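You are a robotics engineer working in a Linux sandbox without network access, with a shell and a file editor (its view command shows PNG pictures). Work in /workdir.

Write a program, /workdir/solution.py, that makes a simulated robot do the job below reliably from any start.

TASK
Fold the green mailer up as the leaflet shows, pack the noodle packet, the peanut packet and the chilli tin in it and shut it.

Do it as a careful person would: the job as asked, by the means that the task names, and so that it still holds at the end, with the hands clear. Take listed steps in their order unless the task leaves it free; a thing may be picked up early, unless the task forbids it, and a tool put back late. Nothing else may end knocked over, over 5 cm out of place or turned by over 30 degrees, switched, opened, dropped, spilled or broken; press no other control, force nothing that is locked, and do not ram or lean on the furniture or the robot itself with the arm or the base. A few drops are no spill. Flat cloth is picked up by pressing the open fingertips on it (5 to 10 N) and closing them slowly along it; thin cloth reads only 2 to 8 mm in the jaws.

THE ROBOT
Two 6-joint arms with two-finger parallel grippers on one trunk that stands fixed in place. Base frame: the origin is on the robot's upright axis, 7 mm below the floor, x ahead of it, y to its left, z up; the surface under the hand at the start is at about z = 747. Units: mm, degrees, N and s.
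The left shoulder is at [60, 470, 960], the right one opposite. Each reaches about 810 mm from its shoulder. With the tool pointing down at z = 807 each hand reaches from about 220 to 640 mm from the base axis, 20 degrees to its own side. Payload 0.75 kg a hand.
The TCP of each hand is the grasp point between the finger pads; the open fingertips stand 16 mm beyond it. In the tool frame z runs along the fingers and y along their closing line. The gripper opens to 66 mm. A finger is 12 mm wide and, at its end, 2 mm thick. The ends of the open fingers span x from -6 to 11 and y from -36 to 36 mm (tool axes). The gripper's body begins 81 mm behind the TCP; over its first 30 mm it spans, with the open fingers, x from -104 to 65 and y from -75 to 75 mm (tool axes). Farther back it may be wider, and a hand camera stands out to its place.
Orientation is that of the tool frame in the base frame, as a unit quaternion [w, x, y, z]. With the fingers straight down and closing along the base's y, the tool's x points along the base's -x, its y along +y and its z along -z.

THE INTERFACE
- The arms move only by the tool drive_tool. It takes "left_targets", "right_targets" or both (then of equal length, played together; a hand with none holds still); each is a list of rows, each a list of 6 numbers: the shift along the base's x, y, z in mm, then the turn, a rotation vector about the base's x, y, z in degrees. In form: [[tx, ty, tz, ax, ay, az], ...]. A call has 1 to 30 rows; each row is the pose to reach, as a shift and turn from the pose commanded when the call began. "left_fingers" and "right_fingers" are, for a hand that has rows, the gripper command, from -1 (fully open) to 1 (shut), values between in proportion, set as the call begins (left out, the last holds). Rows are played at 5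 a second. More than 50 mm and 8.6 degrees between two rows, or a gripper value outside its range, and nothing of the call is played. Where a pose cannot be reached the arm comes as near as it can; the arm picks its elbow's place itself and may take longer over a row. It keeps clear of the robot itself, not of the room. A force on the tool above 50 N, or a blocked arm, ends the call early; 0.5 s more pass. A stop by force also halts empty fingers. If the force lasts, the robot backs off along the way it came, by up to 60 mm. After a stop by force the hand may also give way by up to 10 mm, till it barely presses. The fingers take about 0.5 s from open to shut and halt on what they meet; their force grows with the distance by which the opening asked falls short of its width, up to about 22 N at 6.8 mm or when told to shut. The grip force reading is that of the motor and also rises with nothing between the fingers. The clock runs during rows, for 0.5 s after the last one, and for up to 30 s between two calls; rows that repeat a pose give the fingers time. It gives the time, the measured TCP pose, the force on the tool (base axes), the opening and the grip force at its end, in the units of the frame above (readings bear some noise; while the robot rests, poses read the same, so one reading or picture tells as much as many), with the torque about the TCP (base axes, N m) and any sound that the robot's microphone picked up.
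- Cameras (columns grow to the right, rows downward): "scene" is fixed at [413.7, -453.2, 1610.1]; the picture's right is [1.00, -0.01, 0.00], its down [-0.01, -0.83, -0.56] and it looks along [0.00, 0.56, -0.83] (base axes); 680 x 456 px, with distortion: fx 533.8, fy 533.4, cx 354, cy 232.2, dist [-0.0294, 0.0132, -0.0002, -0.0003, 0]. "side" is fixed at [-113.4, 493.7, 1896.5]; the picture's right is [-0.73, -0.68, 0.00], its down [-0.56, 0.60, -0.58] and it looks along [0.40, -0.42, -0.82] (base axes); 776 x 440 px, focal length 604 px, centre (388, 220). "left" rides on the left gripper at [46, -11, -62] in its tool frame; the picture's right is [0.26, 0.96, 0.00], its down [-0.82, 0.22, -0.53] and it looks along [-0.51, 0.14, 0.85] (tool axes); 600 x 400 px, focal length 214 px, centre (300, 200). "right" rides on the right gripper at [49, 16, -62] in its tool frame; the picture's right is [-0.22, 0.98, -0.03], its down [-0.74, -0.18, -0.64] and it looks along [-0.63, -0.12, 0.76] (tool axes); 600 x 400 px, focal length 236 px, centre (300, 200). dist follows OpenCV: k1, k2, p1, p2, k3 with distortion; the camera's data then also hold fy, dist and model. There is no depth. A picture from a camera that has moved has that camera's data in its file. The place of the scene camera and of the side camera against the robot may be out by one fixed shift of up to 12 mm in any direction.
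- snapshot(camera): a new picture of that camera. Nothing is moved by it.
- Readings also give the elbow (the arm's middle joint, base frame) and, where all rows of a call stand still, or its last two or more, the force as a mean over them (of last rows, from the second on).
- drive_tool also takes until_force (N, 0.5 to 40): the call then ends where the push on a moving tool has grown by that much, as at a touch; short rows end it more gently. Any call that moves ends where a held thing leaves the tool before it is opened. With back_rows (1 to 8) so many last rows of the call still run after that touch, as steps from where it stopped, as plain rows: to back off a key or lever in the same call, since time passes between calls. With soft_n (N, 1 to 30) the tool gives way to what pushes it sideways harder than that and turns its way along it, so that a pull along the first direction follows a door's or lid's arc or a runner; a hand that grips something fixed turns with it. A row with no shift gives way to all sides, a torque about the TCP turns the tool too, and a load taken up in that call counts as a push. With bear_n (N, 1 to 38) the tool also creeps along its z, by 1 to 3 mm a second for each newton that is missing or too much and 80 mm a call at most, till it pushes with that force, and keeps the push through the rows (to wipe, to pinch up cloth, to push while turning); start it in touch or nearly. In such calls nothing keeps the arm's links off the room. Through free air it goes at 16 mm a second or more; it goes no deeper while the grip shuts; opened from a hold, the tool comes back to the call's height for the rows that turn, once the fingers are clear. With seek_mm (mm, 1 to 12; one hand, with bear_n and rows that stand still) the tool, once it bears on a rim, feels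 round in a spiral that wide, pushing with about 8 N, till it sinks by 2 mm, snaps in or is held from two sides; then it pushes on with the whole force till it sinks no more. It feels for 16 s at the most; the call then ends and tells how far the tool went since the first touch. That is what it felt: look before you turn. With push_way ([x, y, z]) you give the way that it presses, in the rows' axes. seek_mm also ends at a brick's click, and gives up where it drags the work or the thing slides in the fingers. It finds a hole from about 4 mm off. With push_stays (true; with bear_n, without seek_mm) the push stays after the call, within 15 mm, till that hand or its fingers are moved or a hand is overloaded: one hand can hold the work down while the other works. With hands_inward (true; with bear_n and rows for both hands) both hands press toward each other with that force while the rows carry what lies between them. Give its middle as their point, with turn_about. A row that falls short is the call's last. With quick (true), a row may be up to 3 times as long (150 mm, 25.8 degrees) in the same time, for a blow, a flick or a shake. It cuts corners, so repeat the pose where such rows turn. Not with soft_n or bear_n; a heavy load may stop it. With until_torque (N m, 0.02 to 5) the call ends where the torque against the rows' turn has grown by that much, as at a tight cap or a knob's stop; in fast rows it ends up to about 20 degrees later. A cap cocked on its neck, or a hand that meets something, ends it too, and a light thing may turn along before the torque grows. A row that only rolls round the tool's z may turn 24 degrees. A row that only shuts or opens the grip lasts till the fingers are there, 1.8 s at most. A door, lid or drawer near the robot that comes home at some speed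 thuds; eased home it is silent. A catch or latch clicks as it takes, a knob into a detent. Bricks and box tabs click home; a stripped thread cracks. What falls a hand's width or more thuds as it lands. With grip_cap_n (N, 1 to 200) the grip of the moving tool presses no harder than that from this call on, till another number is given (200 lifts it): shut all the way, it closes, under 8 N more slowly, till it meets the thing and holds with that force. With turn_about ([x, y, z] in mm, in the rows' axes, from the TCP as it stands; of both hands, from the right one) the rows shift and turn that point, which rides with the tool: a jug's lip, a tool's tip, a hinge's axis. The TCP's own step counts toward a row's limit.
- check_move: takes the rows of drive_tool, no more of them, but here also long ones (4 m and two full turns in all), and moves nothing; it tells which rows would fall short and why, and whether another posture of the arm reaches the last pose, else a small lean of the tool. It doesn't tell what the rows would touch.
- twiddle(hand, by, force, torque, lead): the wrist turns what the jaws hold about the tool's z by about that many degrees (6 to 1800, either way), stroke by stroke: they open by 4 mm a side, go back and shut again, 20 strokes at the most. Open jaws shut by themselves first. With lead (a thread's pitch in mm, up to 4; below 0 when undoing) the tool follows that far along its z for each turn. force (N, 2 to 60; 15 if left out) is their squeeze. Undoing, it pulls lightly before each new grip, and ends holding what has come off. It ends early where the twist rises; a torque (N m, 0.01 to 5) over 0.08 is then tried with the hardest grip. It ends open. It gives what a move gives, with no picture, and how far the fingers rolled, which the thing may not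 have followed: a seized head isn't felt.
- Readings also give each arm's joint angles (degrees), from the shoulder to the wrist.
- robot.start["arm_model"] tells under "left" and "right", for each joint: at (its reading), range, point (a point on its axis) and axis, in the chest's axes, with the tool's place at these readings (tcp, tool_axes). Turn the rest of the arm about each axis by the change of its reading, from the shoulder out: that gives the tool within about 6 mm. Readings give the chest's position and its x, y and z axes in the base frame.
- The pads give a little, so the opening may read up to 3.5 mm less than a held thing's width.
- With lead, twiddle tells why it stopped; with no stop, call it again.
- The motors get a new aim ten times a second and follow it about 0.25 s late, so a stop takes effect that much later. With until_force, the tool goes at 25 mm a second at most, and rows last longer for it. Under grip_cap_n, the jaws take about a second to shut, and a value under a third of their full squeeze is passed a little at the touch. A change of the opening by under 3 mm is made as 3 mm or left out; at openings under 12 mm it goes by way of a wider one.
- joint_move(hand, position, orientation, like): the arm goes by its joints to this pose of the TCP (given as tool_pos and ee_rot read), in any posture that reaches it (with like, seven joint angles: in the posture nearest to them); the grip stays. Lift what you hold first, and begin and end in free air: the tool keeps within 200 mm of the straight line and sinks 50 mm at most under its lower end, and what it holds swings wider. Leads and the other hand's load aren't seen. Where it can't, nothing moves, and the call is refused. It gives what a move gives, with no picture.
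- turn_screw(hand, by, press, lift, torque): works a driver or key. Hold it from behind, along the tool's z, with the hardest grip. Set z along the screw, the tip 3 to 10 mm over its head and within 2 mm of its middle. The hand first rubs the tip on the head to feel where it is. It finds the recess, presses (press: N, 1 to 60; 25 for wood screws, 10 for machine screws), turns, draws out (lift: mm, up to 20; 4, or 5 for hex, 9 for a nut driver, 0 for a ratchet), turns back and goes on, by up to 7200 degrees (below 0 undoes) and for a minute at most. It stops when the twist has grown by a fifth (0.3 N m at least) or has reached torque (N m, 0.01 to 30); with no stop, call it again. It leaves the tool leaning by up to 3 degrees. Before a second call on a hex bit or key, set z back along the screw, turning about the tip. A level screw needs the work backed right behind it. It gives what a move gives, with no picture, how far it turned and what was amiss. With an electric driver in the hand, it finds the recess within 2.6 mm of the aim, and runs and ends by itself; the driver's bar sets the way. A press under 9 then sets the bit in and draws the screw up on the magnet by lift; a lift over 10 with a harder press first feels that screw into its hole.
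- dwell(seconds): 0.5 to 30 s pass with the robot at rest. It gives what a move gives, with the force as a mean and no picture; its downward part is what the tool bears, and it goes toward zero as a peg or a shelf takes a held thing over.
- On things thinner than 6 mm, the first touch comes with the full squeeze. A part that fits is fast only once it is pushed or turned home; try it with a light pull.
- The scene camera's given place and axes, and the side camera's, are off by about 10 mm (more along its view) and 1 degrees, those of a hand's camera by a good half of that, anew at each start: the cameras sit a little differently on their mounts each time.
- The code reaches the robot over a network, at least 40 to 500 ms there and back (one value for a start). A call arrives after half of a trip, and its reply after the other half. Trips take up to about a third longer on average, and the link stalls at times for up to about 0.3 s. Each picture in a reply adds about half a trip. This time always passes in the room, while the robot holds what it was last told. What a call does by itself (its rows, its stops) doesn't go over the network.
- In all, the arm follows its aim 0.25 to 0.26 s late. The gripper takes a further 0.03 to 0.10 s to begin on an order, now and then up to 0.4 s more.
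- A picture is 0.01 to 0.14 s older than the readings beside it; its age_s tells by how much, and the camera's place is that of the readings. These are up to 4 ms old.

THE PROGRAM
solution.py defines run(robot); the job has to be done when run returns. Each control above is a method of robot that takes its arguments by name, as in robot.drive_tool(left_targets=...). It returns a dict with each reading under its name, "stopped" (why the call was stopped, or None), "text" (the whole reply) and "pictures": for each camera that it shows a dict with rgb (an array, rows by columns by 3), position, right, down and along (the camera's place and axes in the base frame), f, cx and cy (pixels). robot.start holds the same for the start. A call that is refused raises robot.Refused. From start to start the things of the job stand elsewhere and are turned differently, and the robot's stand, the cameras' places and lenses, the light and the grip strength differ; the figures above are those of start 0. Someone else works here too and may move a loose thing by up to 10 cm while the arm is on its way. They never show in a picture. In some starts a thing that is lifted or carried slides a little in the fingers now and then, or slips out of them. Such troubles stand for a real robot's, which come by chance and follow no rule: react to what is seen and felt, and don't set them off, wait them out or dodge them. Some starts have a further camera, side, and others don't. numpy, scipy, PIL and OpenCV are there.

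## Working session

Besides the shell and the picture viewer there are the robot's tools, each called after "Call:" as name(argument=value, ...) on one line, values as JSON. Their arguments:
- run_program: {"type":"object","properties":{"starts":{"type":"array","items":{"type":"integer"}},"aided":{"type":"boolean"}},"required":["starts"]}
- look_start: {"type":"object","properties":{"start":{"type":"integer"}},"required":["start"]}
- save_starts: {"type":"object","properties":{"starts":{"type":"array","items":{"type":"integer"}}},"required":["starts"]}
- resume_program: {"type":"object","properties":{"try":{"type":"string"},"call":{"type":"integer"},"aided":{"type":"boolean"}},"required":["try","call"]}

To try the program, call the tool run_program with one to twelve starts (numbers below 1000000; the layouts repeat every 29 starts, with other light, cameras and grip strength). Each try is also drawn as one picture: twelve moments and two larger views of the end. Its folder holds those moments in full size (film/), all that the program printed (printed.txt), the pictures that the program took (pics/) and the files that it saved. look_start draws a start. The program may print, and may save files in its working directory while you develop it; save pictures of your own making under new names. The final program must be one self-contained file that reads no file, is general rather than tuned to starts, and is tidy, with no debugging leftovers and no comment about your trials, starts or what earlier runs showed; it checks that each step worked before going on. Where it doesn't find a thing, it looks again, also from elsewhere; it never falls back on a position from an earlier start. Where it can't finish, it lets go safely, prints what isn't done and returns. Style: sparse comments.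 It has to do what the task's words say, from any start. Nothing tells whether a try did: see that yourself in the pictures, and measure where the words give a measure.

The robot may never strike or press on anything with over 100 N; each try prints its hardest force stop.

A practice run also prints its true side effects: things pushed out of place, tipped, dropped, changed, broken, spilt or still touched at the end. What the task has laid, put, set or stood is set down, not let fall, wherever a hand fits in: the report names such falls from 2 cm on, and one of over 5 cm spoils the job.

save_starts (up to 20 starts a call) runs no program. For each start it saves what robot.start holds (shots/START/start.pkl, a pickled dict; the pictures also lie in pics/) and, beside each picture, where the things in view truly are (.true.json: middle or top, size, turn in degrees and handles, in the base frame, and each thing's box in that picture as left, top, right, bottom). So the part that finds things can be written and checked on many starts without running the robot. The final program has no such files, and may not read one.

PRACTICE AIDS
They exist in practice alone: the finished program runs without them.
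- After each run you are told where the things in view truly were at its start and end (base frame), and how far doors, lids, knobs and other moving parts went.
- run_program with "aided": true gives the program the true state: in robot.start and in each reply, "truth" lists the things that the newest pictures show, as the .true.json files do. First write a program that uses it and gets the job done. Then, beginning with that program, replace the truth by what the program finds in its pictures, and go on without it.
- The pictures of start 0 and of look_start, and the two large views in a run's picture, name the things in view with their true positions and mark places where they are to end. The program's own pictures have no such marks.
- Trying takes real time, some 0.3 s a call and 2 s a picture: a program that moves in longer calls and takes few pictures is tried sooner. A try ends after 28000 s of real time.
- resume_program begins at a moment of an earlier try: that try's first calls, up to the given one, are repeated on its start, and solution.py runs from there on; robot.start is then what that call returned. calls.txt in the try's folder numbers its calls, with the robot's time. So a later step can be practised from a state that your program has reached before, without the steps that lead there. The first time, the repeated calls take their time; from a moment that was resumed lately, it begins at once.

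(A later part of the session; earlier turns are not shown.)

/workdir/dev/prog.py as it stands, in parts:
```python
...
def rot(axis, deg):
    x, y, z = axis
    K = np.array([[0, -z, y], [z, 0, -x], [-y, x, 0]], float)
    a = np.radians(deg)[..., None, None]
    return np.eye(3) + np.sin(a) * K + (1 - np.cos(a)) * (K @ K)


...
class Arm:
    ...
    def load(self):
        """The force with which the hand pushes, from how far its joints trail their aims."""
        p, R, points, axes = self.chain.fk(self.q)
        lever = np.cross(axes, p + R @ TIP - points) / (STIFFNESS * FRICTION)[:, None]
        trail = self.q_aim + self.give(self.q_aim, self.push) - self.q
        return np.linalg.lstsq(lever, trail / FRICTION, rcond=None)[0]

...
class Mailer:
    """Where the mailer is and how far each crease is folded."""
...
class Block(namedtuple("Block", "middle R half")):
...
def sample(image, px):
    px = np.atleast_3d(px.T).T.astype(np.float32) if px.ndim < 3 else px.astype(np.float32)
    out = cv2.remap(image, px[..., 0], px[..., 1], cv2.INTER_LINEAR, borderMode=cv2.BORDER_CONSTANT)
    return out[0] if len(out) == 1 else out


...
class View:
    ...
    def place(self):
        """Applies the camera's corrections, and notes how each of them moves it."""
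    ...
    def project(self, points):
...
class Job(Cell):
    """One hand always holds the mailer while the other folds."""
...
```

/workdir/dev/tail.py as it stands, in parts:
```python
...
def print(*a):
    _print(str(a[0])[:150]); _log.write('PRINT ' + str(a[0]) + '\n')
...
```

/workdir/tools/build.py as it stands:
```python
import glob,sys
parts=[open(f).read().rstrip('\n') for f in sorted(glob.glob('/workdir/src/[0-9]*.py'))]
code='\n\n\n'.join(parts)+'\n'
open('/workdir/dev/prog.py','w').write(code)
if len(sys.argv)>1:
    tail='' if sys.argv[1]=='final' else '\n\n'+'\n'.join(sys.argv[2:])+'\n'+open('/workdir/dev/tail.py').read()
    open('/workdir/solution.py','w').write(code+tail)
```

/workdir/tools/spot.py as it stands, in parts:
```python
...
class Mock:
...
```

```bash
cd /workdir; cat dev/tail.py; cat tools/dry.py; cat /tmp/g.py; cat tools/spot.py; cat tools/ed.py; python3 tools/build.py dev "RESUME=('127',5)" "LAST=5"
```

```text
import glob as _glob, pickle as _pickle, time as _time, traceback as _tb, sys as _sys
np.set_printoptions(precision=0, suppress=True, linewidth=200)
_NAMES = {'front wall': 'front', 'back wall': 'back', 'lid': 'lid', 'tuck flap': 'tuck'}
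for _a in SIGN:
    for _k, _v in {'outer wall': 'outer', 'wall top': 'top', 'inner wall': 'inner', 'front ear': 'front ear', 'back ear': 'back ear', 'lid wing': 'wing'}.items():
        _NAMES[_a + ' ' + _k] = _a + ' ' + _v
_short = lambda k: k.replace('left ', 'L').replace('right ', 'R').replace('front ear', 'fe').replace('back ear', 'be')
_i = lambda v: ','.join('%.0f' % x for x in np.ravel(v)).replace('-0,', '0,')
_log = open('log.txt', 'w', buffering=1)
_print = print
def print(*a):
    _print(str(a[0])[:150]); _log.write('PRINT ' + str(a[0]) + '\n')
def _pack(o):
    if isinstance(o, Block): return ('Block', tuple(o))
    if isinstance(o, Pose): return ('Pose', tuple(o))
    if isinstance(o, Mailer): return ('Mailer', o.state.copy())
    if isinstance(o, dict): return ('dict', {k: _pack(v) for k, v in o.items()})
    return ('', _pickle.loads(_pickle.dumps(o)))
def _unpack(t):
    k, v = t
    return Block(*v) if k == 'Block' else Pose(*v) if k == 'Pose' else Mailer(v) if k == 'Mailer' else {a: _unpack(b) for a, b in v.items()} if k == 'dict' else v
class Dev(Job):
    n0 = 0; t = 0; M = None; bias = np.zeros(4)
    def __init__(s, robot):
        s.A = {}; s.shown = {}; s.things = {}; s.saved = []
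        super().__init__(robot); s.truth(robot.start)
    def n(s): return s.robot._n - 1 + s.n0
    def truth(s, r):
        s.t = r.get('time_s', s.t)
        for t in r.get('truth') or []:
            if t['name'] == 'green mailer': s.M = np.r_[t['centre'], (t['yaw'] + 270) % 360 - 180, t['tilt']]
            elif t['name'][13:] in _NAMES and 'now' in t: s.A[_NAMES[t['name'][13:]]] = t['now']
            elif 'mailer' not in t['name']: s.things[t['name']] = np.r_[t['centre'], t.get('yaw', 0), t.get('tilt', 0)]
    def news(s):
        o = ''
        for k, v in [('M', s.M), *s.A.items(), *s.things.items()]:
            if v is not None and np.abs(v - s.shown.get(k, 0)).max() >= 2: s.shown[k] = v; o += f' {_short(k)}={_i(v)}'
        return o
    def say(s, text):
        _log.write(f'#{s.n()} {s.t:.0f}s {text}{s.news()}\n')
        if s.mailer and text[0] not in '!?':
            with open('spots.pkl', 'ab') as f: _pickle.dump((s.n(), s.dump()), f)
    def peek(s):
        for c in s.cameras: s.view(c)
        s.say('PEEK ' + ' '.join(f'{_short(k)}:{s.A[k]:.0f}' for k in ('front', 'back', 'left top', 'right top') if k in s.A))
    def take(s, r):
        s.truth(r); super().take(r)
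        if r.get('heard') or r.get('stopped'): s.say(f"! {r.get('heard') or ''} {r.get('stopped') or ''}")
        odd = [l for l in r['text'].split('\n') if not re.match(r'(left_|right_|time_s|chest|truth|heard|stops so far|\w+ joints allow|$)', l)]
        if odd and not r.get('stopped'): s.say('? ' + ' / '.join(odd)[:400])
        return r
    def snapshot(s, name):
        r = s.robot.snapshot(camera=name); s.truth(r); v = r['pictures'][name]
        if globals().get('KEEP', 1):
            d = dict(r['pictures'][name]); d['rgb'] = cv2.imencode('.png', np.asarray(d['rgb'], np.uint8))[1]
            with open('views.pkl', 'ab') as f:
                _pickle.dump(dict(n=s.n(), name=name, data=d, q={h: a.q for h, a in s.arms.items()}, w={h: a.width for h, a in s.arms.items()}, fix={k: c.fix.copy() for k, c in s.cameras.items()}, cast=s.cameras[name].cast,
                                  state=s.mailer and s.mailer.state.copy(), M=s.M, A=dict(s.A), things=dict(s.things)), f)
        return v
    def hand(s, h):
        a = s.arms[h]; p = s.mailer.from_base(a.pose()).p; R = rot(Z, -s.mailer['yaw'])
        return f"{h[0]}({_i(p)}) e({_i(p - s.mailer.from_base(a.aim()).p)}) L({_i(R @ a.load())}) w{a.width:.0f}"
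    def res(s, k=""):
        s.view("scene"); s.say(f"RES {k} " + " ".join("%.1f" % s.A.get(n, 0) for n in ("front", "back", "left outer", "left top", "left inner")))
    def play(s, *a, **k):
        if _sys.exc_info()[0] is s.robot.Refused: s.n0 -= 1; s.say('! refused')
        return super().play(*a, **k)
    def act(s, side, move):
        try: return super().act(side, move)
        finally: s.say('  ' + s.hand(side))
    def travel(s, side, goal, *a, **k):
        n = s.n(); super().travel(side, goal, *a, **k); s.say(f'  go{s.n() - n} ' + s.hand(side))
    def look(s, *c, **k):
        b = s.mailer.state[:4].copy(); r = super().look(*c, **k); m = s.mailer.state[:4]
        s.say(f"look ({_i(m)}) d({_i(m - b)})" + (f" err({_i(m - s.M[:4] - s.bias)})" if s.M is not None else '') + ''.join(f" {_short(k)}:{s.mailer[k]:.0f}/{s.A.get(k, np.nan):.0f}" for k in c)); return r
    def crease(s, fold, *a, **k): s.say(f'CREASE {fold.name}'); return super().crease(fold, *a, **k)
    def best_place(s, *a, **k):
        r = super().best_place(*a, **k); r is None or s.say(f'PLACE ({_i(r)})'); return r
    def calibrate(s):
        super().calibrate()
        if s.M is not None: s.bias = s.mailer.state[:4] - s.M[:4]
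        s.say('CAL bias ' + ' '.join('%.1f' % x for x in s.bias) + ''.join(f"\n   {k} " + ' '.join('%.1f' % x for x in c.fix[0 if c.arm else 6:]) for k, c in s.cameras.items()))
    def dump(s):
        own = {k: _pack(v) for k, v in s.__dict__.items() if k not in ('robot', 'arms', 'cameras', 'saved', 'n0', 'first')}
        return own, {h: {k: _pack(v) for k, v in a.__dict__.items() if k not in ('chain', 'offset')} for h, a in s.arms.items()}, {k: {a: _pack(b) for a, b in c.__dict__.items() if a != 'arm'} for k, c in s.cameras.items()}
    def load(s, d):
        s.__dict__.update({k: _unpack(v) for k, v in d[0].items()})
        for h, a in s.arms.items(): a.__dict__.update({k: _unpack(v) for k, v in d[1][h].items()})
        for k, c in s.cameras.items():
            c.fix[:] = d[2][k]['fix'][1]; c.__dict__.update({a: _unpack(b) for a, b in d[2][k].items() if a != 'fix'})
        for v in s.first.values(): v.place()
def run(robot):
    t0 = _time.time(); marks = {}; first = 0; resume = globals().get('RESUME')
    if resume:
        start, marks = _pickle.load(open(_glob.glob(f'/workdir/runs/{resume[0]}{"" if "_" in resume[0] else "_*"}/marks.pkl')[0], 'rb'))
        now, robot.start, first = robot.start, start, resume[1]
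    job = Dev(robot)
    if resume:
        if len(resume) > 2:
            with open(_glob.glob(f'/workdir/runs/{resume[0]}{"" if "_" in resume[0] else "_*"}/spots.pkl')[0], 'rb') as f:
                while f.peek(1):
                    spot = _pickle.load(f)
                    if spot[0] == resume[2]: marks[first] = spot
        job.load(marks[first][1]); job.n0 = marks[first][0] - job.n()
        if not isinstance(job.table, tuple): job.table = (np.array([-900, 900]), np.full(2, job.table[:, 0].min() - 5))
        if 'push' not in job.__dict__ and job.holder: job.push = job.arms[job.holder].push
        marks = {k: v for k, v in marks.items() if k <= first}
    try:
        for i, (name, step) in list(enumerate(job.steps()))[first:globals().get('LAST', 99) + 1]:
            marks[i] = job.n(), job.dump(); _pickle.dump((robot.start, marks), open('marks.pkl', 'wb'))
            job.say(f'STEP {i} {name}'); globals().get('TRY', lambda j: step())(job)
            if 'TRY' in globals(): break
        marks[i + 1] = job.n(), job.dump(); _pickle.dump((robot.start, marks), open('marks.pkl', 'wb'))
    except Stuck as e: print(f'STUCK step {i}: {e}')
    except Exception: _log.write(_tb.format_exc()); _print(_tb.format_exc()[-500:])
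    print(f"marks {' '.join(f'{k}:{v[0]}' for k, v in marks.items())} sim {job.t:.0f} real {_time.time() - t0:.0f}")
"""kinematic dry run of the whole job on saved starts"""
import os;os.environ['OMP_NUM_THREADS']=os.environ['OPENBLAS_NUM_THREADS']='1'
import sys,pickle,time,traceback;sys.path[:0]=['/workdir/tools','/workdir/dev']
import prog
from prog import *
np.set_printoptions(precision=0,suppress=True,linewidth=200)
class Mock:
    class Refused(Exception):pass
    def __init__(s,st):s.start=st
def why(s,tasks,lim=9):
    o=[]
    for i,(h,mv) in enumerate(tasks):
        a=s.arms[h];q,room=a.ease(*s.mailer.to_base(key_poses(mv))[:2]);q=q[room.argmax()];m,r=a.balls(q,mv[0].width)
        if room.max()<lim:
            L=np.minimum(q-a.chain.low,a.chain.high-q).min(0);o.append(f"{i}:{'j%d'%L.argmin() if L.min()<=room.max()+6 else 'far'}{room.max():.0f}")
        for k,b in s.blocks.items():
            g=(b.distance(m)-r).min()
            if g<lim:o.append(f'{i}:{k[:4]}{g:.0f}')
    for k in('leaflet','board'):
        g=s.blocks[k].distance(s.mailer.cloud()).min()
        if g<lim:o.append(f'card:{k[:4]}{g:.0f}')
    return ' '.join(o)
class Dry(Job):
    t=0;hops=0
    def swing(s,side,q,push=np.zeros(6)):
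        a=s.arms[side];s.t+=1.2+np.abs(q-a.q).max()/100;s.hops+=1;a.q=q;a.rest()
    def play(s,paths,widths=None,cap=None):
        s.t+=len(s.rows(paths))*.2+.8;s.clicks+=2
        for h,p in paths.items():
            a=s.arms[h];a.q_aim,a.q_cmd,a.lead,a.push=a.commands(p)[-1];a.q=a.q_aim
        for h,w in (widths or {}).items():s.arms[h].width=58 if cap and cap<5 else max(w,9)
    def look(s,*k):s.looks=getattr(s,'looks',0)+1;return []
    def calibrate(s):
        s.first_sight(list(s.first.values()));s.park('left');s.park('right')
        s.survey()
    def nudge(s,place):
        b=s.mailer.state[:4].copy();r=super().nudge(place);m=s.mailer.state
        s.k+=1 if r else .1;m[:4]+=s.rng.normal(size=4)*[1,1,0,.4]*(1.5+.08*apart(m[:4],b))*r;return r
    def carry(s,place):s.k+=10;super().carry(place)
    def make_room(s,*t,**k):
        b=s.mailer.state[:4].copy();s.k=0;super().make_room(*t,**k);m=s.mailer.state;w=why(s,t,5)
        s.out.append((f"{s.k:g}>{m[0]:.0f},{m[1]:.0f},{m[3]:.0f}" if (b!=m[:4]).any() or s.k else '-')+(f'({w})' if w else ''))
    def pack(s):pass
def one(n):
    j=Dry(Mock(pickle.load(open(f'/workdir/shots/{n}/start.pkl','rb'))));j.out=[];t0=time.time();prog.print=lambda *a:j.out.append('<'+str(a[0])[:70]+'>')
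    try:
        for name,f in j.steps():f()
    except Stuck as e:j.out.append(f'STUCK {name}: {e}')
    return f"{n} "+' '.join(j.out)+f" | {j.t:.0f}s {j.hops}h cpu{time.time()-t0:.0f}"
if __name__=='__main__':
    from multiprocessing import Pool
    N=[int(a) for a in sys.argv[1:]] or range(29)
    for r in Pool(2).imap(one,N):print(r,flush=True)
import sys,json;sys.path.insert(0,'/workdir/tools')
from looks import *
T=[];D={}
for n in range(40):
    j=Job(Mock(pickle.load(open(f'shots/{n}/start.pkl','rb'))));j.first_sight(list(j.first.values()))
    tr={}
    for f in glob.glob(f'shots/{n}/pics/*.true.json'):
        d=json.load(open(f))
        for t in (d if isinstance(d,list) else d['things']):
            if 'mailer' not in t['name']:tr[t['name'].split()[-1 if 'board' in t['name'] or 'tin' in t['name'] else 0]]=t
    D[n]=({k:(c.fix.copy(),c.cast) for k,c in j.cameras.items()},j.mailer.state,tuple(j.blocks['board']),tr)
    b=j.blocks['board'];grid=np.stack(np.meshgrid(np.arange(-170,170,1.7),np.arange(85,-85,-1.7)),-1);P=np.insert(grid,2,17,2)@b.R.T+b.middle
    v=j.first['left'];T.append(sample(v.rgb,v.project(P))[...,::-1].astype(np.uint8).copy());cv2.putText(T[-1],str(n),(2,12),0,.45,(255,0,0))
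pickle.dump(D,open('/tmp/goods.pkl','wb'))
cv2.imwrite('view/a.png',np.vstack([np.hstack(T[i:i+7]) for i in range(0,35,7)]))
for k in ('noodle','peanut','tin'):
    a=np.array([d[3][k]['centre']+d[3][k]['size']+[d[3][k]['tilt']] for d in D.values()]);print(k,a.min(0),a.max(0),'reach',norm(a[:,:2]-(60,470)).max())
print(np.sort([min(norm(np.subtract(d[3][a]['centre'],d[3][b]['centre'])) for a,b in(('noodle','peanut'),('noodle','tin'),('tin','peanut'))) for d in D.values()])[:12])
"""load(RUN, n) -> Dev-like Job at that spot (offline)"""
import sys,glob,pickle;sys.path[:0]=['/workdir/dev']
import prog
from prog import *
np.set_printoptions(precision=1,suppress=True,linewidth=200)
class Mock:
    class Refused(Exception):pass
    def __init__(s,st):s.start=st
def _unpack(t):
    k, v = t
    return Block(*v) if k == 'Block' else Pose(*v) if k == 'Pose' else Mailer(v) if k == 'Mailer' else {a: _unpack(b) for a, b in v.items()} if k == 'dict' else v
def load(run,n,cls=None):
    d=glob.glob(f'/workdir/runs/{run}'+('' if '_' in run else '_*'))[0]
    st,marks=pickle.load(open(d+'/marks.pkl','rb'));sp=None
    with open(d+'/spots.pkl','rb') as f:
        while f.peek(1):
            x=pickle.load(f)
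            if x[0]<=n:sp=x
    s=(cls or Job)(Mock(st));d=sp[1]
    s.__dict__.update({k: _unpack(v) for k, v in d[0].items()})
    for h, a in s.arms.items(): a.__dict__.update({k: _unpack(v) for k, v in d[1][h].items()})
    for k, c in s.cameras.items():
        c.fix[:] = d[2][k]['fix'][1]; c.__dict__.update({a: _unpack(b) for a, b in d[2][k].items() if a != 'fix'})
    for v in s.first.values(): v.place()
    return s
F=dict(A='src/1_arms.py',O='src/2_model.py',S='src/3_sight.py',M='src/4_moves.py',C='src/5_cell.py',J='src/6_job.py',T='dev/tail.py')
def sub(f,a,b,n=1):
    f='/workdir/'+F.get(f,f);s=open(f).read();assert s.count(a)>=1,(f,a);assert n!=1 or s.count(a)==1,('many',a);open(f,'w').write(s.replace(a,b))
def cut(f,a,b,new):
    """replace from a up to (not including) b"""
    f='/workdir/'+F.get(f,f);s=open(f).read();i=s.index(a);k=s.index(b,i+1) if b else len(s);open(f,'w').write(s[:i]+new+s[k:])
```

Call:
resume_program(try="127_start12", call=306, aided=true)

```text
start 12: the program ran to its end; ended at 493 s after 40 calls; force stops 0; side effects: kit box right side is still touched; kit box right inner is still touched; picture: runs/130_start12/film.png
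truly, at the start (base frame, mm): green mailer middle [331.0, -129.0, 747.0], turned -90.0 degrees; noodle packet middle [297.0, 224.0, 764.0], turned 72.0 degrees; green mailer inside top [335.0, -129.0, 749.0], turned -90.0 degrees; peanut packet middle [385.0, 182.0, 763.0], turned -5.0 degrees; chilli tin middle [452.0, 210.0, 763.0], turned -78.0 degrees; green mailer front wall middle [243.0, -129.0, 747.0], turned to 0.0 degrees (shut 90.0, open 0.0); green mailer back wall middle [419.0, -128.0, 747.0], turned to -0.0 degrees (shut 90.0, open 0.0); small goods board middle [379.0, 206.0, 750.0], turned -99.0 degrees; green mailer left outer wall middle [330.0, -4.0, 747.0], turned to -0.0 degrees (shut 90.0, open 0.0); green mailer left front ear middle [244.0, -14.0, 747.0], turned to -0.0 degrees (shut 90.0, open 0.0); green mailer left back ear middle [417.0, -13.0, 747.0], turned to 0.0 degrees (shut 90.0, open 0.0); green mailer left wall top middle [330.0, 31.0, 747.0], turned to 0.0 degrees (shut 90.0, open 0.0); green mailer right outer wall middle [331.0, -254.0, 747.0], turned to -0.0 degrees (shut 90.0, open 0.0); green mailer right front ear middle [245.0, -244.0, 747.0], turned to -0.0 degrees (shut 90.0, open 0.0); green mailer right back ear middle [418.0, -243.0, 747.0], turned to 0.0 degrees (shut 90.0, open 0.0); green mailer left inner wall middle [330.0, 66.0, 747.0], turned to 0.0 degrees (shut 90.0, open 0.0)
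truly, at the end (base frame, mm): green mailer middle [377.0, -106.0, 747.0], turned -107.0 degrees; noodle packet middle [297.0, 224.0, 764.0], turned 72.0 degrees; green mailer inside top [381.0, -107.0, 749.0], turned -107.0 degrees; peanut packet middle [385.0, 182.0, 763.0], turned -5.0 degrees; chilli tin middle [452.0, 210.0, 763.0], turned -78.0 degrees; green mailer right inner wall middle [352.0, -189.0, 781.0], turned to 99.7 degrees (shut 90.0, open 0.0); green mailer right outer wall middle [350.0, -195.0, 779.0], turned to 90.3 degrees (shut 90.0, open 0.0); green mailer right wall top middle [351.0, -192.0, 811.0], turned to 80.6 degrees (shut 90.0, open 0.0); green mailer right front ear middle [320.0, -183.0, 778.0], turned to 89.9 degrees (shut 90.0, open 0.0); green mailer right back ear middle [381.0, -202.0, 778.0], turned to 89.9 degrees (shut 90.0, open 0.0); green mailer left wall top middle [403.0, -20.0, 811.0], turned to 80.0 degrees (shut 90.0, open 0.0); green mailer left lid wing middle [466.0, -23.0, 866.0], turned to 0.0 degrees (shut 90.0, open 0.0); green mailer left front ear middle [372.0, -11.0, 778.0], turned to 89.5 degrees (shut 90.0, open 0.0); green mailer left outer wall middle [404.0, -17.0, 779.0], turned to 89.6 degrees (shut 90.0, open 0.0); green mailer left inner wall middle [402.0, -24.0, 781.0], turned to 99.2 degrees (shut 90.0, open 0.0); green mailer right lid wing middle [405.0, -225.0, 866.0], turned to -2.0 degrees (shut 90.0, open 0.0)
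truly, parts that move: green mailer front wall turns from 90 (shut) to 0 (open) degrees: 0 at the start, 0 to 155.9 on the way, 88 at the end; green mailer back wall turns from 90 (shut) to 0 (open) degrees: -0 at the start, -0 to 87.2 on the way, 86.7 at the end; green mailer left outer wall turns from 90 (shut) to 0 (open) degrees: -0 at the start, -0.1 to 90.6 on the way, 89.6 at the end; green mailer left front ear turns from 90 (shut) to 0 (open) degrees: -0 at the start, -55.7 to 172 on the way, 89.5 at the end; green mailer left back ear turns from 90 (shut) to 0 (open) degrees: 0 at the start, -9.3 to 172 on the way, 89.8 at the end; green mailer left wall top turns from 90 (shut) to 0 (open) degrees: 0 at the start, 0 to 94.2 on the way, 80 at the end; green mailer right outer wall turns from 90 (shut) to 0 (open) degrees: -0 at the start, -0 to 90.5 on the way, 90.3 at the end; green mailer right front ear turns from 90 (shut) to 0 (open) degrees: -0 at the start, -55.7 to 172 on the way, 89.9 at the end
marks 0:0 1:48 2:97 3:145 4:272 5:313 6:353 sim 492 real 99
```

View /workdir/runs/130_start12/film.png

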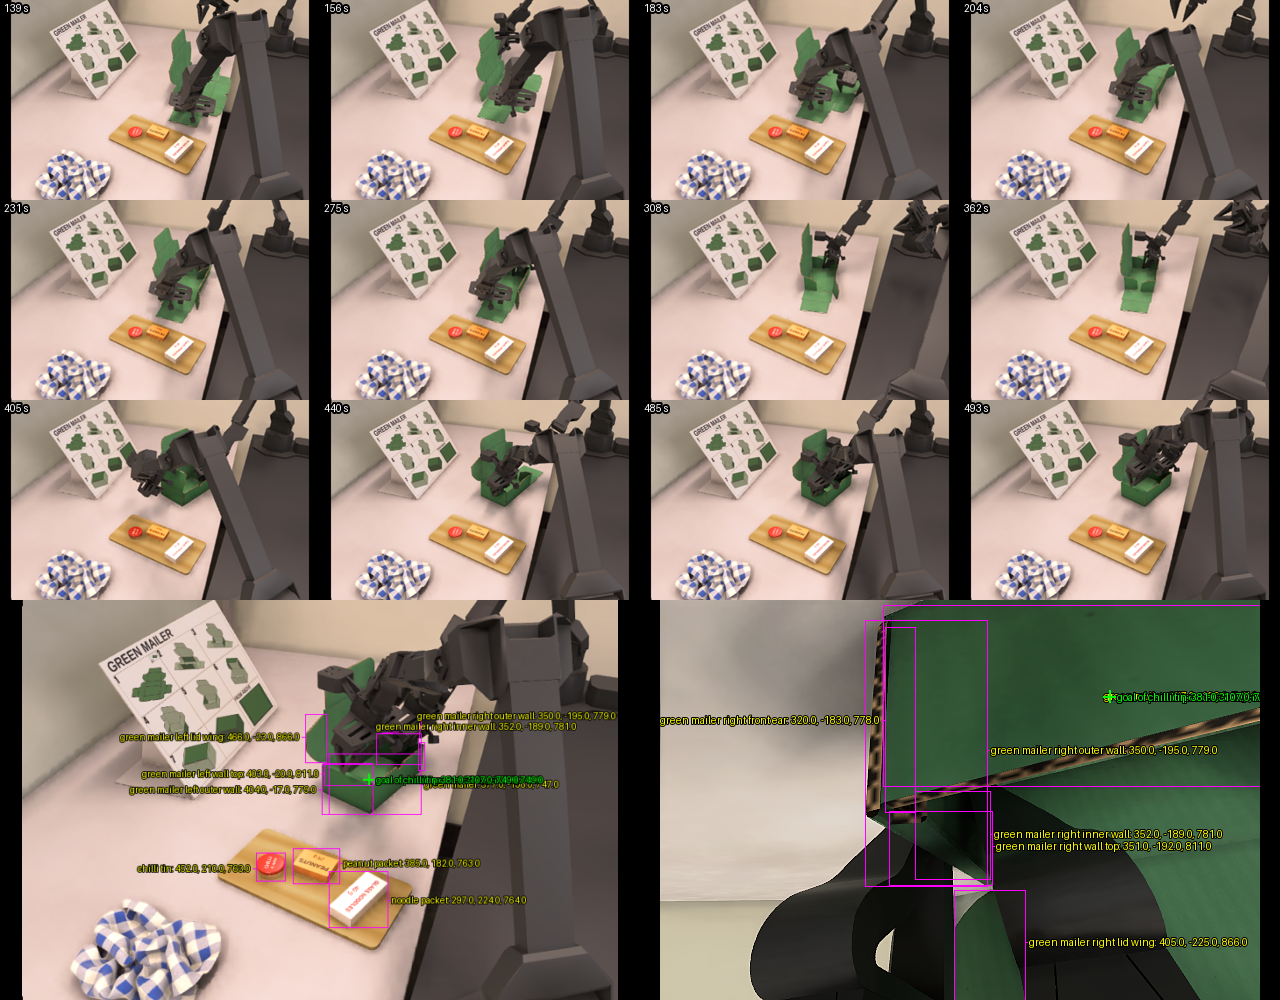

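```bash
cd /workdir; cat runs/130_start12/log.txt | cut -c1-170; tail -2 runs/130_start12/calls.txt | cut -c1-200; cat shots/12/pics/*scene.true.json | python3 -c "
import json,sys
d=json.load(sys.stdin)
for t in (d if isinstance(d,list) else d['things']):
    if 'mailer' not in t['name'] or 'inside' in t['name']: print(t)"
```

```text
#313 438s STEP 5 locking the right side
#313 438s PLACE (384,-105,748,-17)
#314 439s   l(-7,91,26) e(-1,0,0) L(-4,3,0) w8 M=378,-106,748,-17,0 Ltop=80
#315 440s   l(-4,90,25) e(0,0,-0) L(1,-1,-13) w8
#317 440s look (383,-105,748,-17) d(-1,0,0,1) err(1,0,0,0)
#319 445s   go2 r(-1,-254,108) e(-1,0,-2) L(-3,-4,1) w28
#320 447s   r(0,-248,39) e(0,0,-0) L(1,0,4) w0
#321 449s   l(-2,96,25) e(0,-1,-0) L(3,-3,-17) w8 M=379,-103,768,-17,13
#322 450s   r(-1,-206,38) e(-1,-1,0) L(2,4,-6) w0
#323 452s   l(-2,90,25) e(0,0,-0) L(-2,2,-13) w8 M=379,-106,748,-17,0 Router=17 Rtop=8 Rinner=7
#324 454s   l(-2,90,25) e(0,0,-0) L(3,-2,-16) w8
#326 454s look (383,-105,748,-16) d(0,0,0,0) err(0,-1,0,0) Router:27/17
#327 456s   r(4,-161,84) e(1,-2,-0) L(2,6,-5) w30 Router=54
#328 458s   r(8,-99,83) e(2,-2,-1) L(2,6,-4) w66 Router=90 Rtop=12 Rinner=10
#329 459s   r(10,-73,51) e(4,-4,-1) L(-1,1,1) w66 Rtop=67 Rinner=12
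#330 461s   r(7,-72,45) e(0,-1,2) L(8,15,-16) w61 Rtop=86
#331 463s   r(9,-71,39) e(2,0,1) L(-2,-3,0) w53 Rfe=93 Rtop=99
#332 464s   r(4,-76,30) e(0,0,-1) L(2,4,-2) w41 Rinner=38
#333 466s   r(2,-80,26) e(0,0,-0) L(1,3,2) w31 Rfe=90 Rbe=90 Rinner=53
#334 467s   r(2,-81,26) e(2,3,2) L(0,0,-7) w23 Rinner=61
#335 468s   r(2,-81,28) e(5,9,8) L(-4,-7,-1) w22
#336 471s   r(-2,-84,33) e(1,7,4) L(-1,-2,4) w19 M=377,-106,750,-17,1 Rtop=90 Rinner=74
#337 472s   r(-3,-84,24) e(0,6,4) L(-3,-7,-1) w24 M=377,-106,747,-17,0
#338 474s   r(-3,-90,29) e(0,1,-0) L(0,0,3) w8 M=377,-106,749,-17,1 Rtop=70 Rinner=110
#339 477s   r(-3,-90,25) e(0,0,-2) L(-1,-2,-13) w9 M=377,-106,747,-17,0
#340 479s   r(-3,-90,25) e(0,0,-2) L(-1,-2,-17) w9 Rtop=74 Rinner=106
#341 480s   r(-3,-90,22) e(0,0,-5) L(-3,-5,-17) w9 Rtop=79 Rinner=102
#342 482s ! click, click 
#342 482s   r(-4,-91,19) e(-1,0,-8) L(-4,-8,-17) w9
#343 484s   r(-4,-90,19) e(0,1,-0) L(1,2,-2) w9
#344 484s   r(-3,-89,20) e(0,1,1) L(-1,-1,0) w26 Rinner=99
#346 484s look (382,-105,748,-17) d(-2,0,0,-1) err(0,-1,0,-0)
#347 486s   r(-4,-89,27) e(-1,1,0) L(0,0,1) w26
#348 488s   r(-4,-89,27) e(-1,1,0) L(-1,-2,3) w8 Rtop=81
#349 489s   r(-3,-89,27) e(0,0,0) L(-2,-3,-11) w8
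#350 490s   l(-2,90,24) e(0,0,-0) L(4,-3,-3) w8
#351 492s   l(-26,128,105) e(1,0,-0) L(1,-1,1) w28
#353 492s look (382,-105,748,-17) d(0,0,0,-0) err(1,-1,0,-0)
PRINT marks 0:0 1:48 2:97 3:145 4:272 5:313 6:353 sim 492 real 99
345 492.3 s snapshot
346 492.5 s snapshot
{'name': 'noodle packet', 'centre': [297.0, 224.0, 764.0], 'size': [94.0, 41.0, 19.0], 'yaw': 72.0, 'tilt': 0, 'foot_top_z': [754.0, 773.0], 'box': [350, 309, 417, 373]}
{'name': 'green mailer inside', 'top': [335.0, -129.0, 749.0], 'size': [142.0, 86.0], 'yaw': -90.0}
{'name': 'peanut packet', 'centre': [385.0, 182.0, 763.0], 'size': [63.0, 42.0, 17.0], 'yaw': -5.0, 'tilt': 0, 'foot_top_z': [754.0, 771.0], 'box': [309, 283, 362, 323]}
{'name': 'chilli tin', 'centre': [452.0, 210.0, 763.0], 'size': [46.0, 46.0, 17.0], 'yaw': -78.0, 'tilt': 0, 'foot_top_z': [754.0, 771.0], 'box': [267, 288, 300, 320]}
{'name': 'small goods board', 'centre': [379.0, 206.0, 750.0], 'size': [141.0, 289.0, 8.0], 'yaw': -99.0, 'tilt': 0, 'foot_top_z': [746.0, 754.0], 'box': [223, 260, 446, 399]}
```

```bash
cd /workdir; ls /tmp/goods.pkl; cat > /tmp/g2.py <<'E'
import sys,json;sys.path.insert(0,'/workdir/tools')
from spot import *
import matplotlib
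E
python3 /tmp/g2.py; cat > /tmp/g2.py <<'E'
import sys,json;sys.path.insert(0,'/workdir/tools')
from spot import *
D=pickle.load(open('/tmp/goods.pkl','rb'))
def job(n):
    j=Job(Mock(pickle.load(open(f'/workdir/shots/{n}/start.pkl','rb'))));c,st,b,tr=D[n]
    for k,(f,cast) in c.items(): j.cameras[k].fix[:]=f
    for v in j.first.values(): v.place()
    j.mailer=Mailer(st);j.blocks['board']=Block(*b);return j,tr
if __name__=='__main__':
  T=[]
  for n in range(24):
    j,tr=job(n);b=j.blocks['board'];grid=np.stack(np.meshgrid(np.arange(-165,165,1.55),np.arange(80,-80,-1.55)),-1);P=np.insert(grid,2,25,2)@b.R.T+b.middle
    for c in ('left','scene'):
        v=j.first[c];T.append(sample(v.rgb,v.project(P))[...,::-1].astype(np.uint8).copy());cv2.putText(T[-1],str(n),(2,12),0,.45,(255,0,0))
  cv2.imwrite('view/a.png',np.vstack([np.hstack(T[i:i+6]) for i in range(0,48,6)]))
E
python3 /tmp/g2.py
```

```text
/tmp/goods.pklTraceback (most recent call last):
  File "/tmp/g2.py", line 3, in <module>
    import matplotlib
ModuleNotFoundError: No module named 'matplotlib'
```

View /workdir/view/a.png

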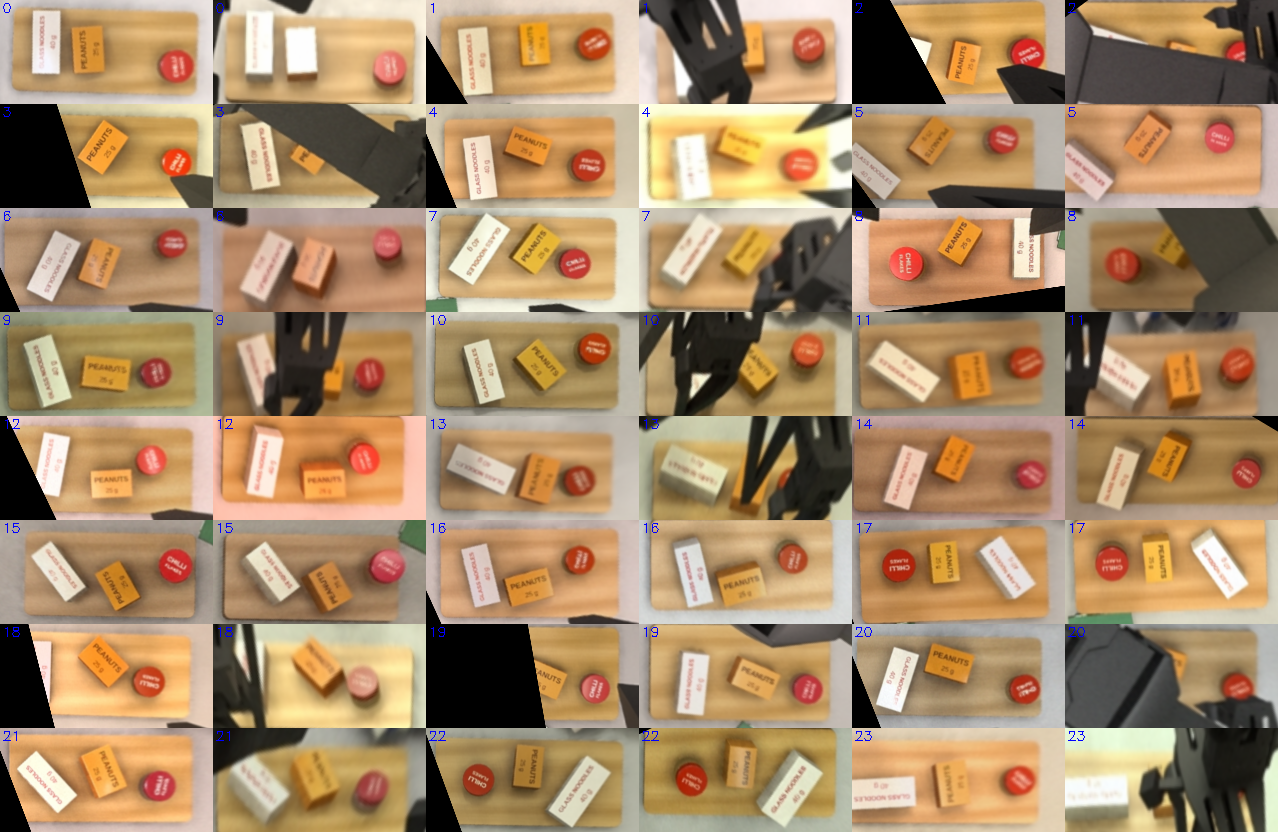

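```bash
cd /workdir; cat > /tmp/g3.py <<'E'
import sys;sys.path.insert(0,'/tmp')
from g2 import *
np.set_printoptions(precision=2)
S={k:[] for k in ('noodle','peanut','tin','board','table')}
for n in range(40):
    j,tr=job(n);b=j.blocks['board']
    for c,v in j.first.items():
        F=np.dstack([v.chroma,v.light]).astype(np.float32);o={}
        for k in ('noodle','peanut','tin','board'):
            t=tr[k];g=np.stack(np.meshgrid(np.linspace(-.3,.3,15),np.linspace(-.3,.3,15)),-1)*(1.5 if k=='board' else 1)*t['size'][:2]
            P=np.insert(g,2,t['size'][2]/2,2)@rot(Z,t['yaw']).T+t['centre'];f=sample(F,v.project(P)).reshape(-1,3)
            if (f[:,2]>.45).mean()>.8:o[k]=np.median(f[f[:,2]>.45],0)
        if 'board' in o:
            for k in o:S[k].append(np.r_[o[k],o[k]-o['board'],n,c=='left'])
img=np.full((500,1000,3),255,np.uint8)
for k,col in zip(S,((0,0,0),(0,150,255),(0,0,255),(0,160,0))):
    a=np.array(S[k]);print(k,len(a));print(np.percentile(a[:,:6],[0,5,50,95,100],axis=0))
    for r in a:
        for o,x in((0,r[:2]),(500,r[3:5])):cv2.circle(img,(int(o+400+x[0]*200),int(330-x[1]*200)),2,col,-1 if r[7] else 1)
for o in(0,500):cv2.line(img,(o+400,0),(o+400,500),(200,200,200));cv2.line(img,(0,330),(1000,330),(200,200,200))
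cv2.imwrite('view/a.png',img)
E
python3 /tmp/g3.py
```

```text
Traceback (most recent call last):
  File "/tmp/g3.py", line 10, in <module>
    t=tr[k];g=np.stack(np.meshgrid(np.linspace(-.3,.3,15),np.linspace(-.3,.3,15)),-1)*(1.5 if k=='board' else 1)*t['size'][:2]
      ~~^^^
KeyError: 'board'
```

View /workdir/view/a.png

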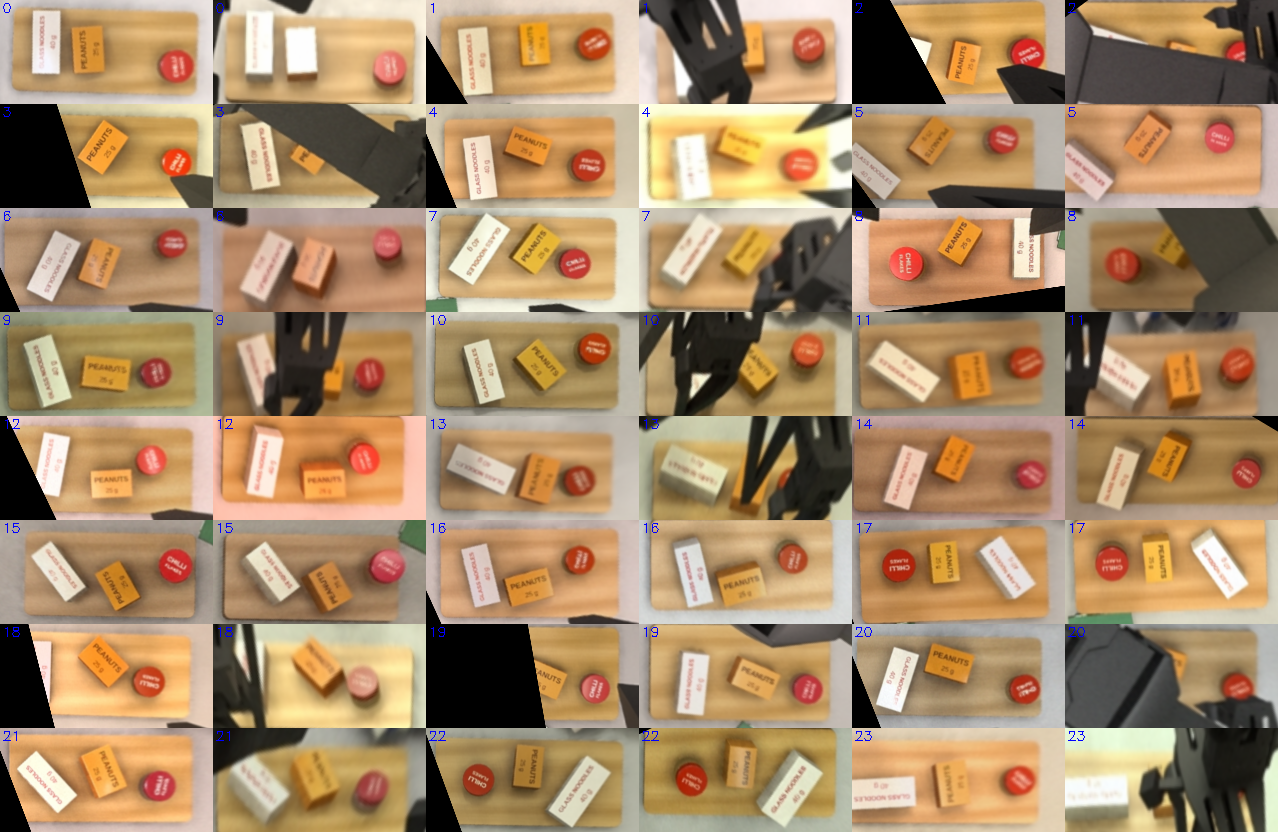

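```bash
cd /workdir; sed -i "s/    j,tr=job(n);b=j.blocks\['board'\]/    j,tr=job(n);b=j.blocks['board']\n    if 'board' not in tr:print(n,list(tr));tr['board']=dict(centre=b.middle+4*Z,size=np.r_[2*b.half[:2],8],yaw=atan2(b.R[1,0],b.R[0,0]))/" /tmp/g3.py; python3 /tmp/g3.py
```

```text
7 ['noodle', 'peanut', 'tin']
9 ['noodle', 'peanut', 'tin']
11 ['noodle', 'peanut', 'tin']
19 ['noodle', 'peanut', 'tin']
27 ['noodle', 'peanut', 'tin']
28 ['noodle', 'peanut', 'tin']
37 ['noodle', 'peanut', 'tin']
noodle 91
[[-0.07 -0.15  0.47  0.09 -0.71 -0.3 ]
 [-0.05 -0.09  1.08  0.13 -0.48  0.03]
 [-0.    0.    1.29  0.18 -0.31  0.2 ]
 [ 0.07  0.07  1.58  0.3  -0.2   0.44]
 [ 0.17  0.09  1.66  0.33 -0.17  0.48]]
peanut 97
[[-0.45 -0.09  0.96 -0.27 -0.32 -0.07]
 [-0.41  0.25  1.   -0.22 -0.01 -0.01]
 [-0.29  0.8   1.23 -0.11  0.47  0.15]
 [-0.19  1.37  1.52  0.02  1.03  0.35]
 [ 0.04  1.96  1.62  0.18  1.55  0.47]]
tin 96
[[-1.29 -0.2   0.82 -1.01 -0.55 -0.27]
 [-1.   -0.13  0.91 -0.86 -0.49 -0.18]
 [-0.76  0.14  1.08 -0.56 -0.2   0.  ]
 [-0.36  0.56  1.4  -0.17  0.17  0.26]
 [ 0.04  0.89  1.66  0.19  0.55  0.47]]
board 97
[[-0.27  0.15  0.77  0.    0.    0.  ]
 [-0.26  0.2   0.9   0.    0.    0.  ]
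 [-0.19  0.32  1.09  0.    0.    0.  ]
 [-0.13  0.46  1.27  0.    0.    0.  ]
 [-0.11  0.61  1.35  0.    0.    0.  ]]
```

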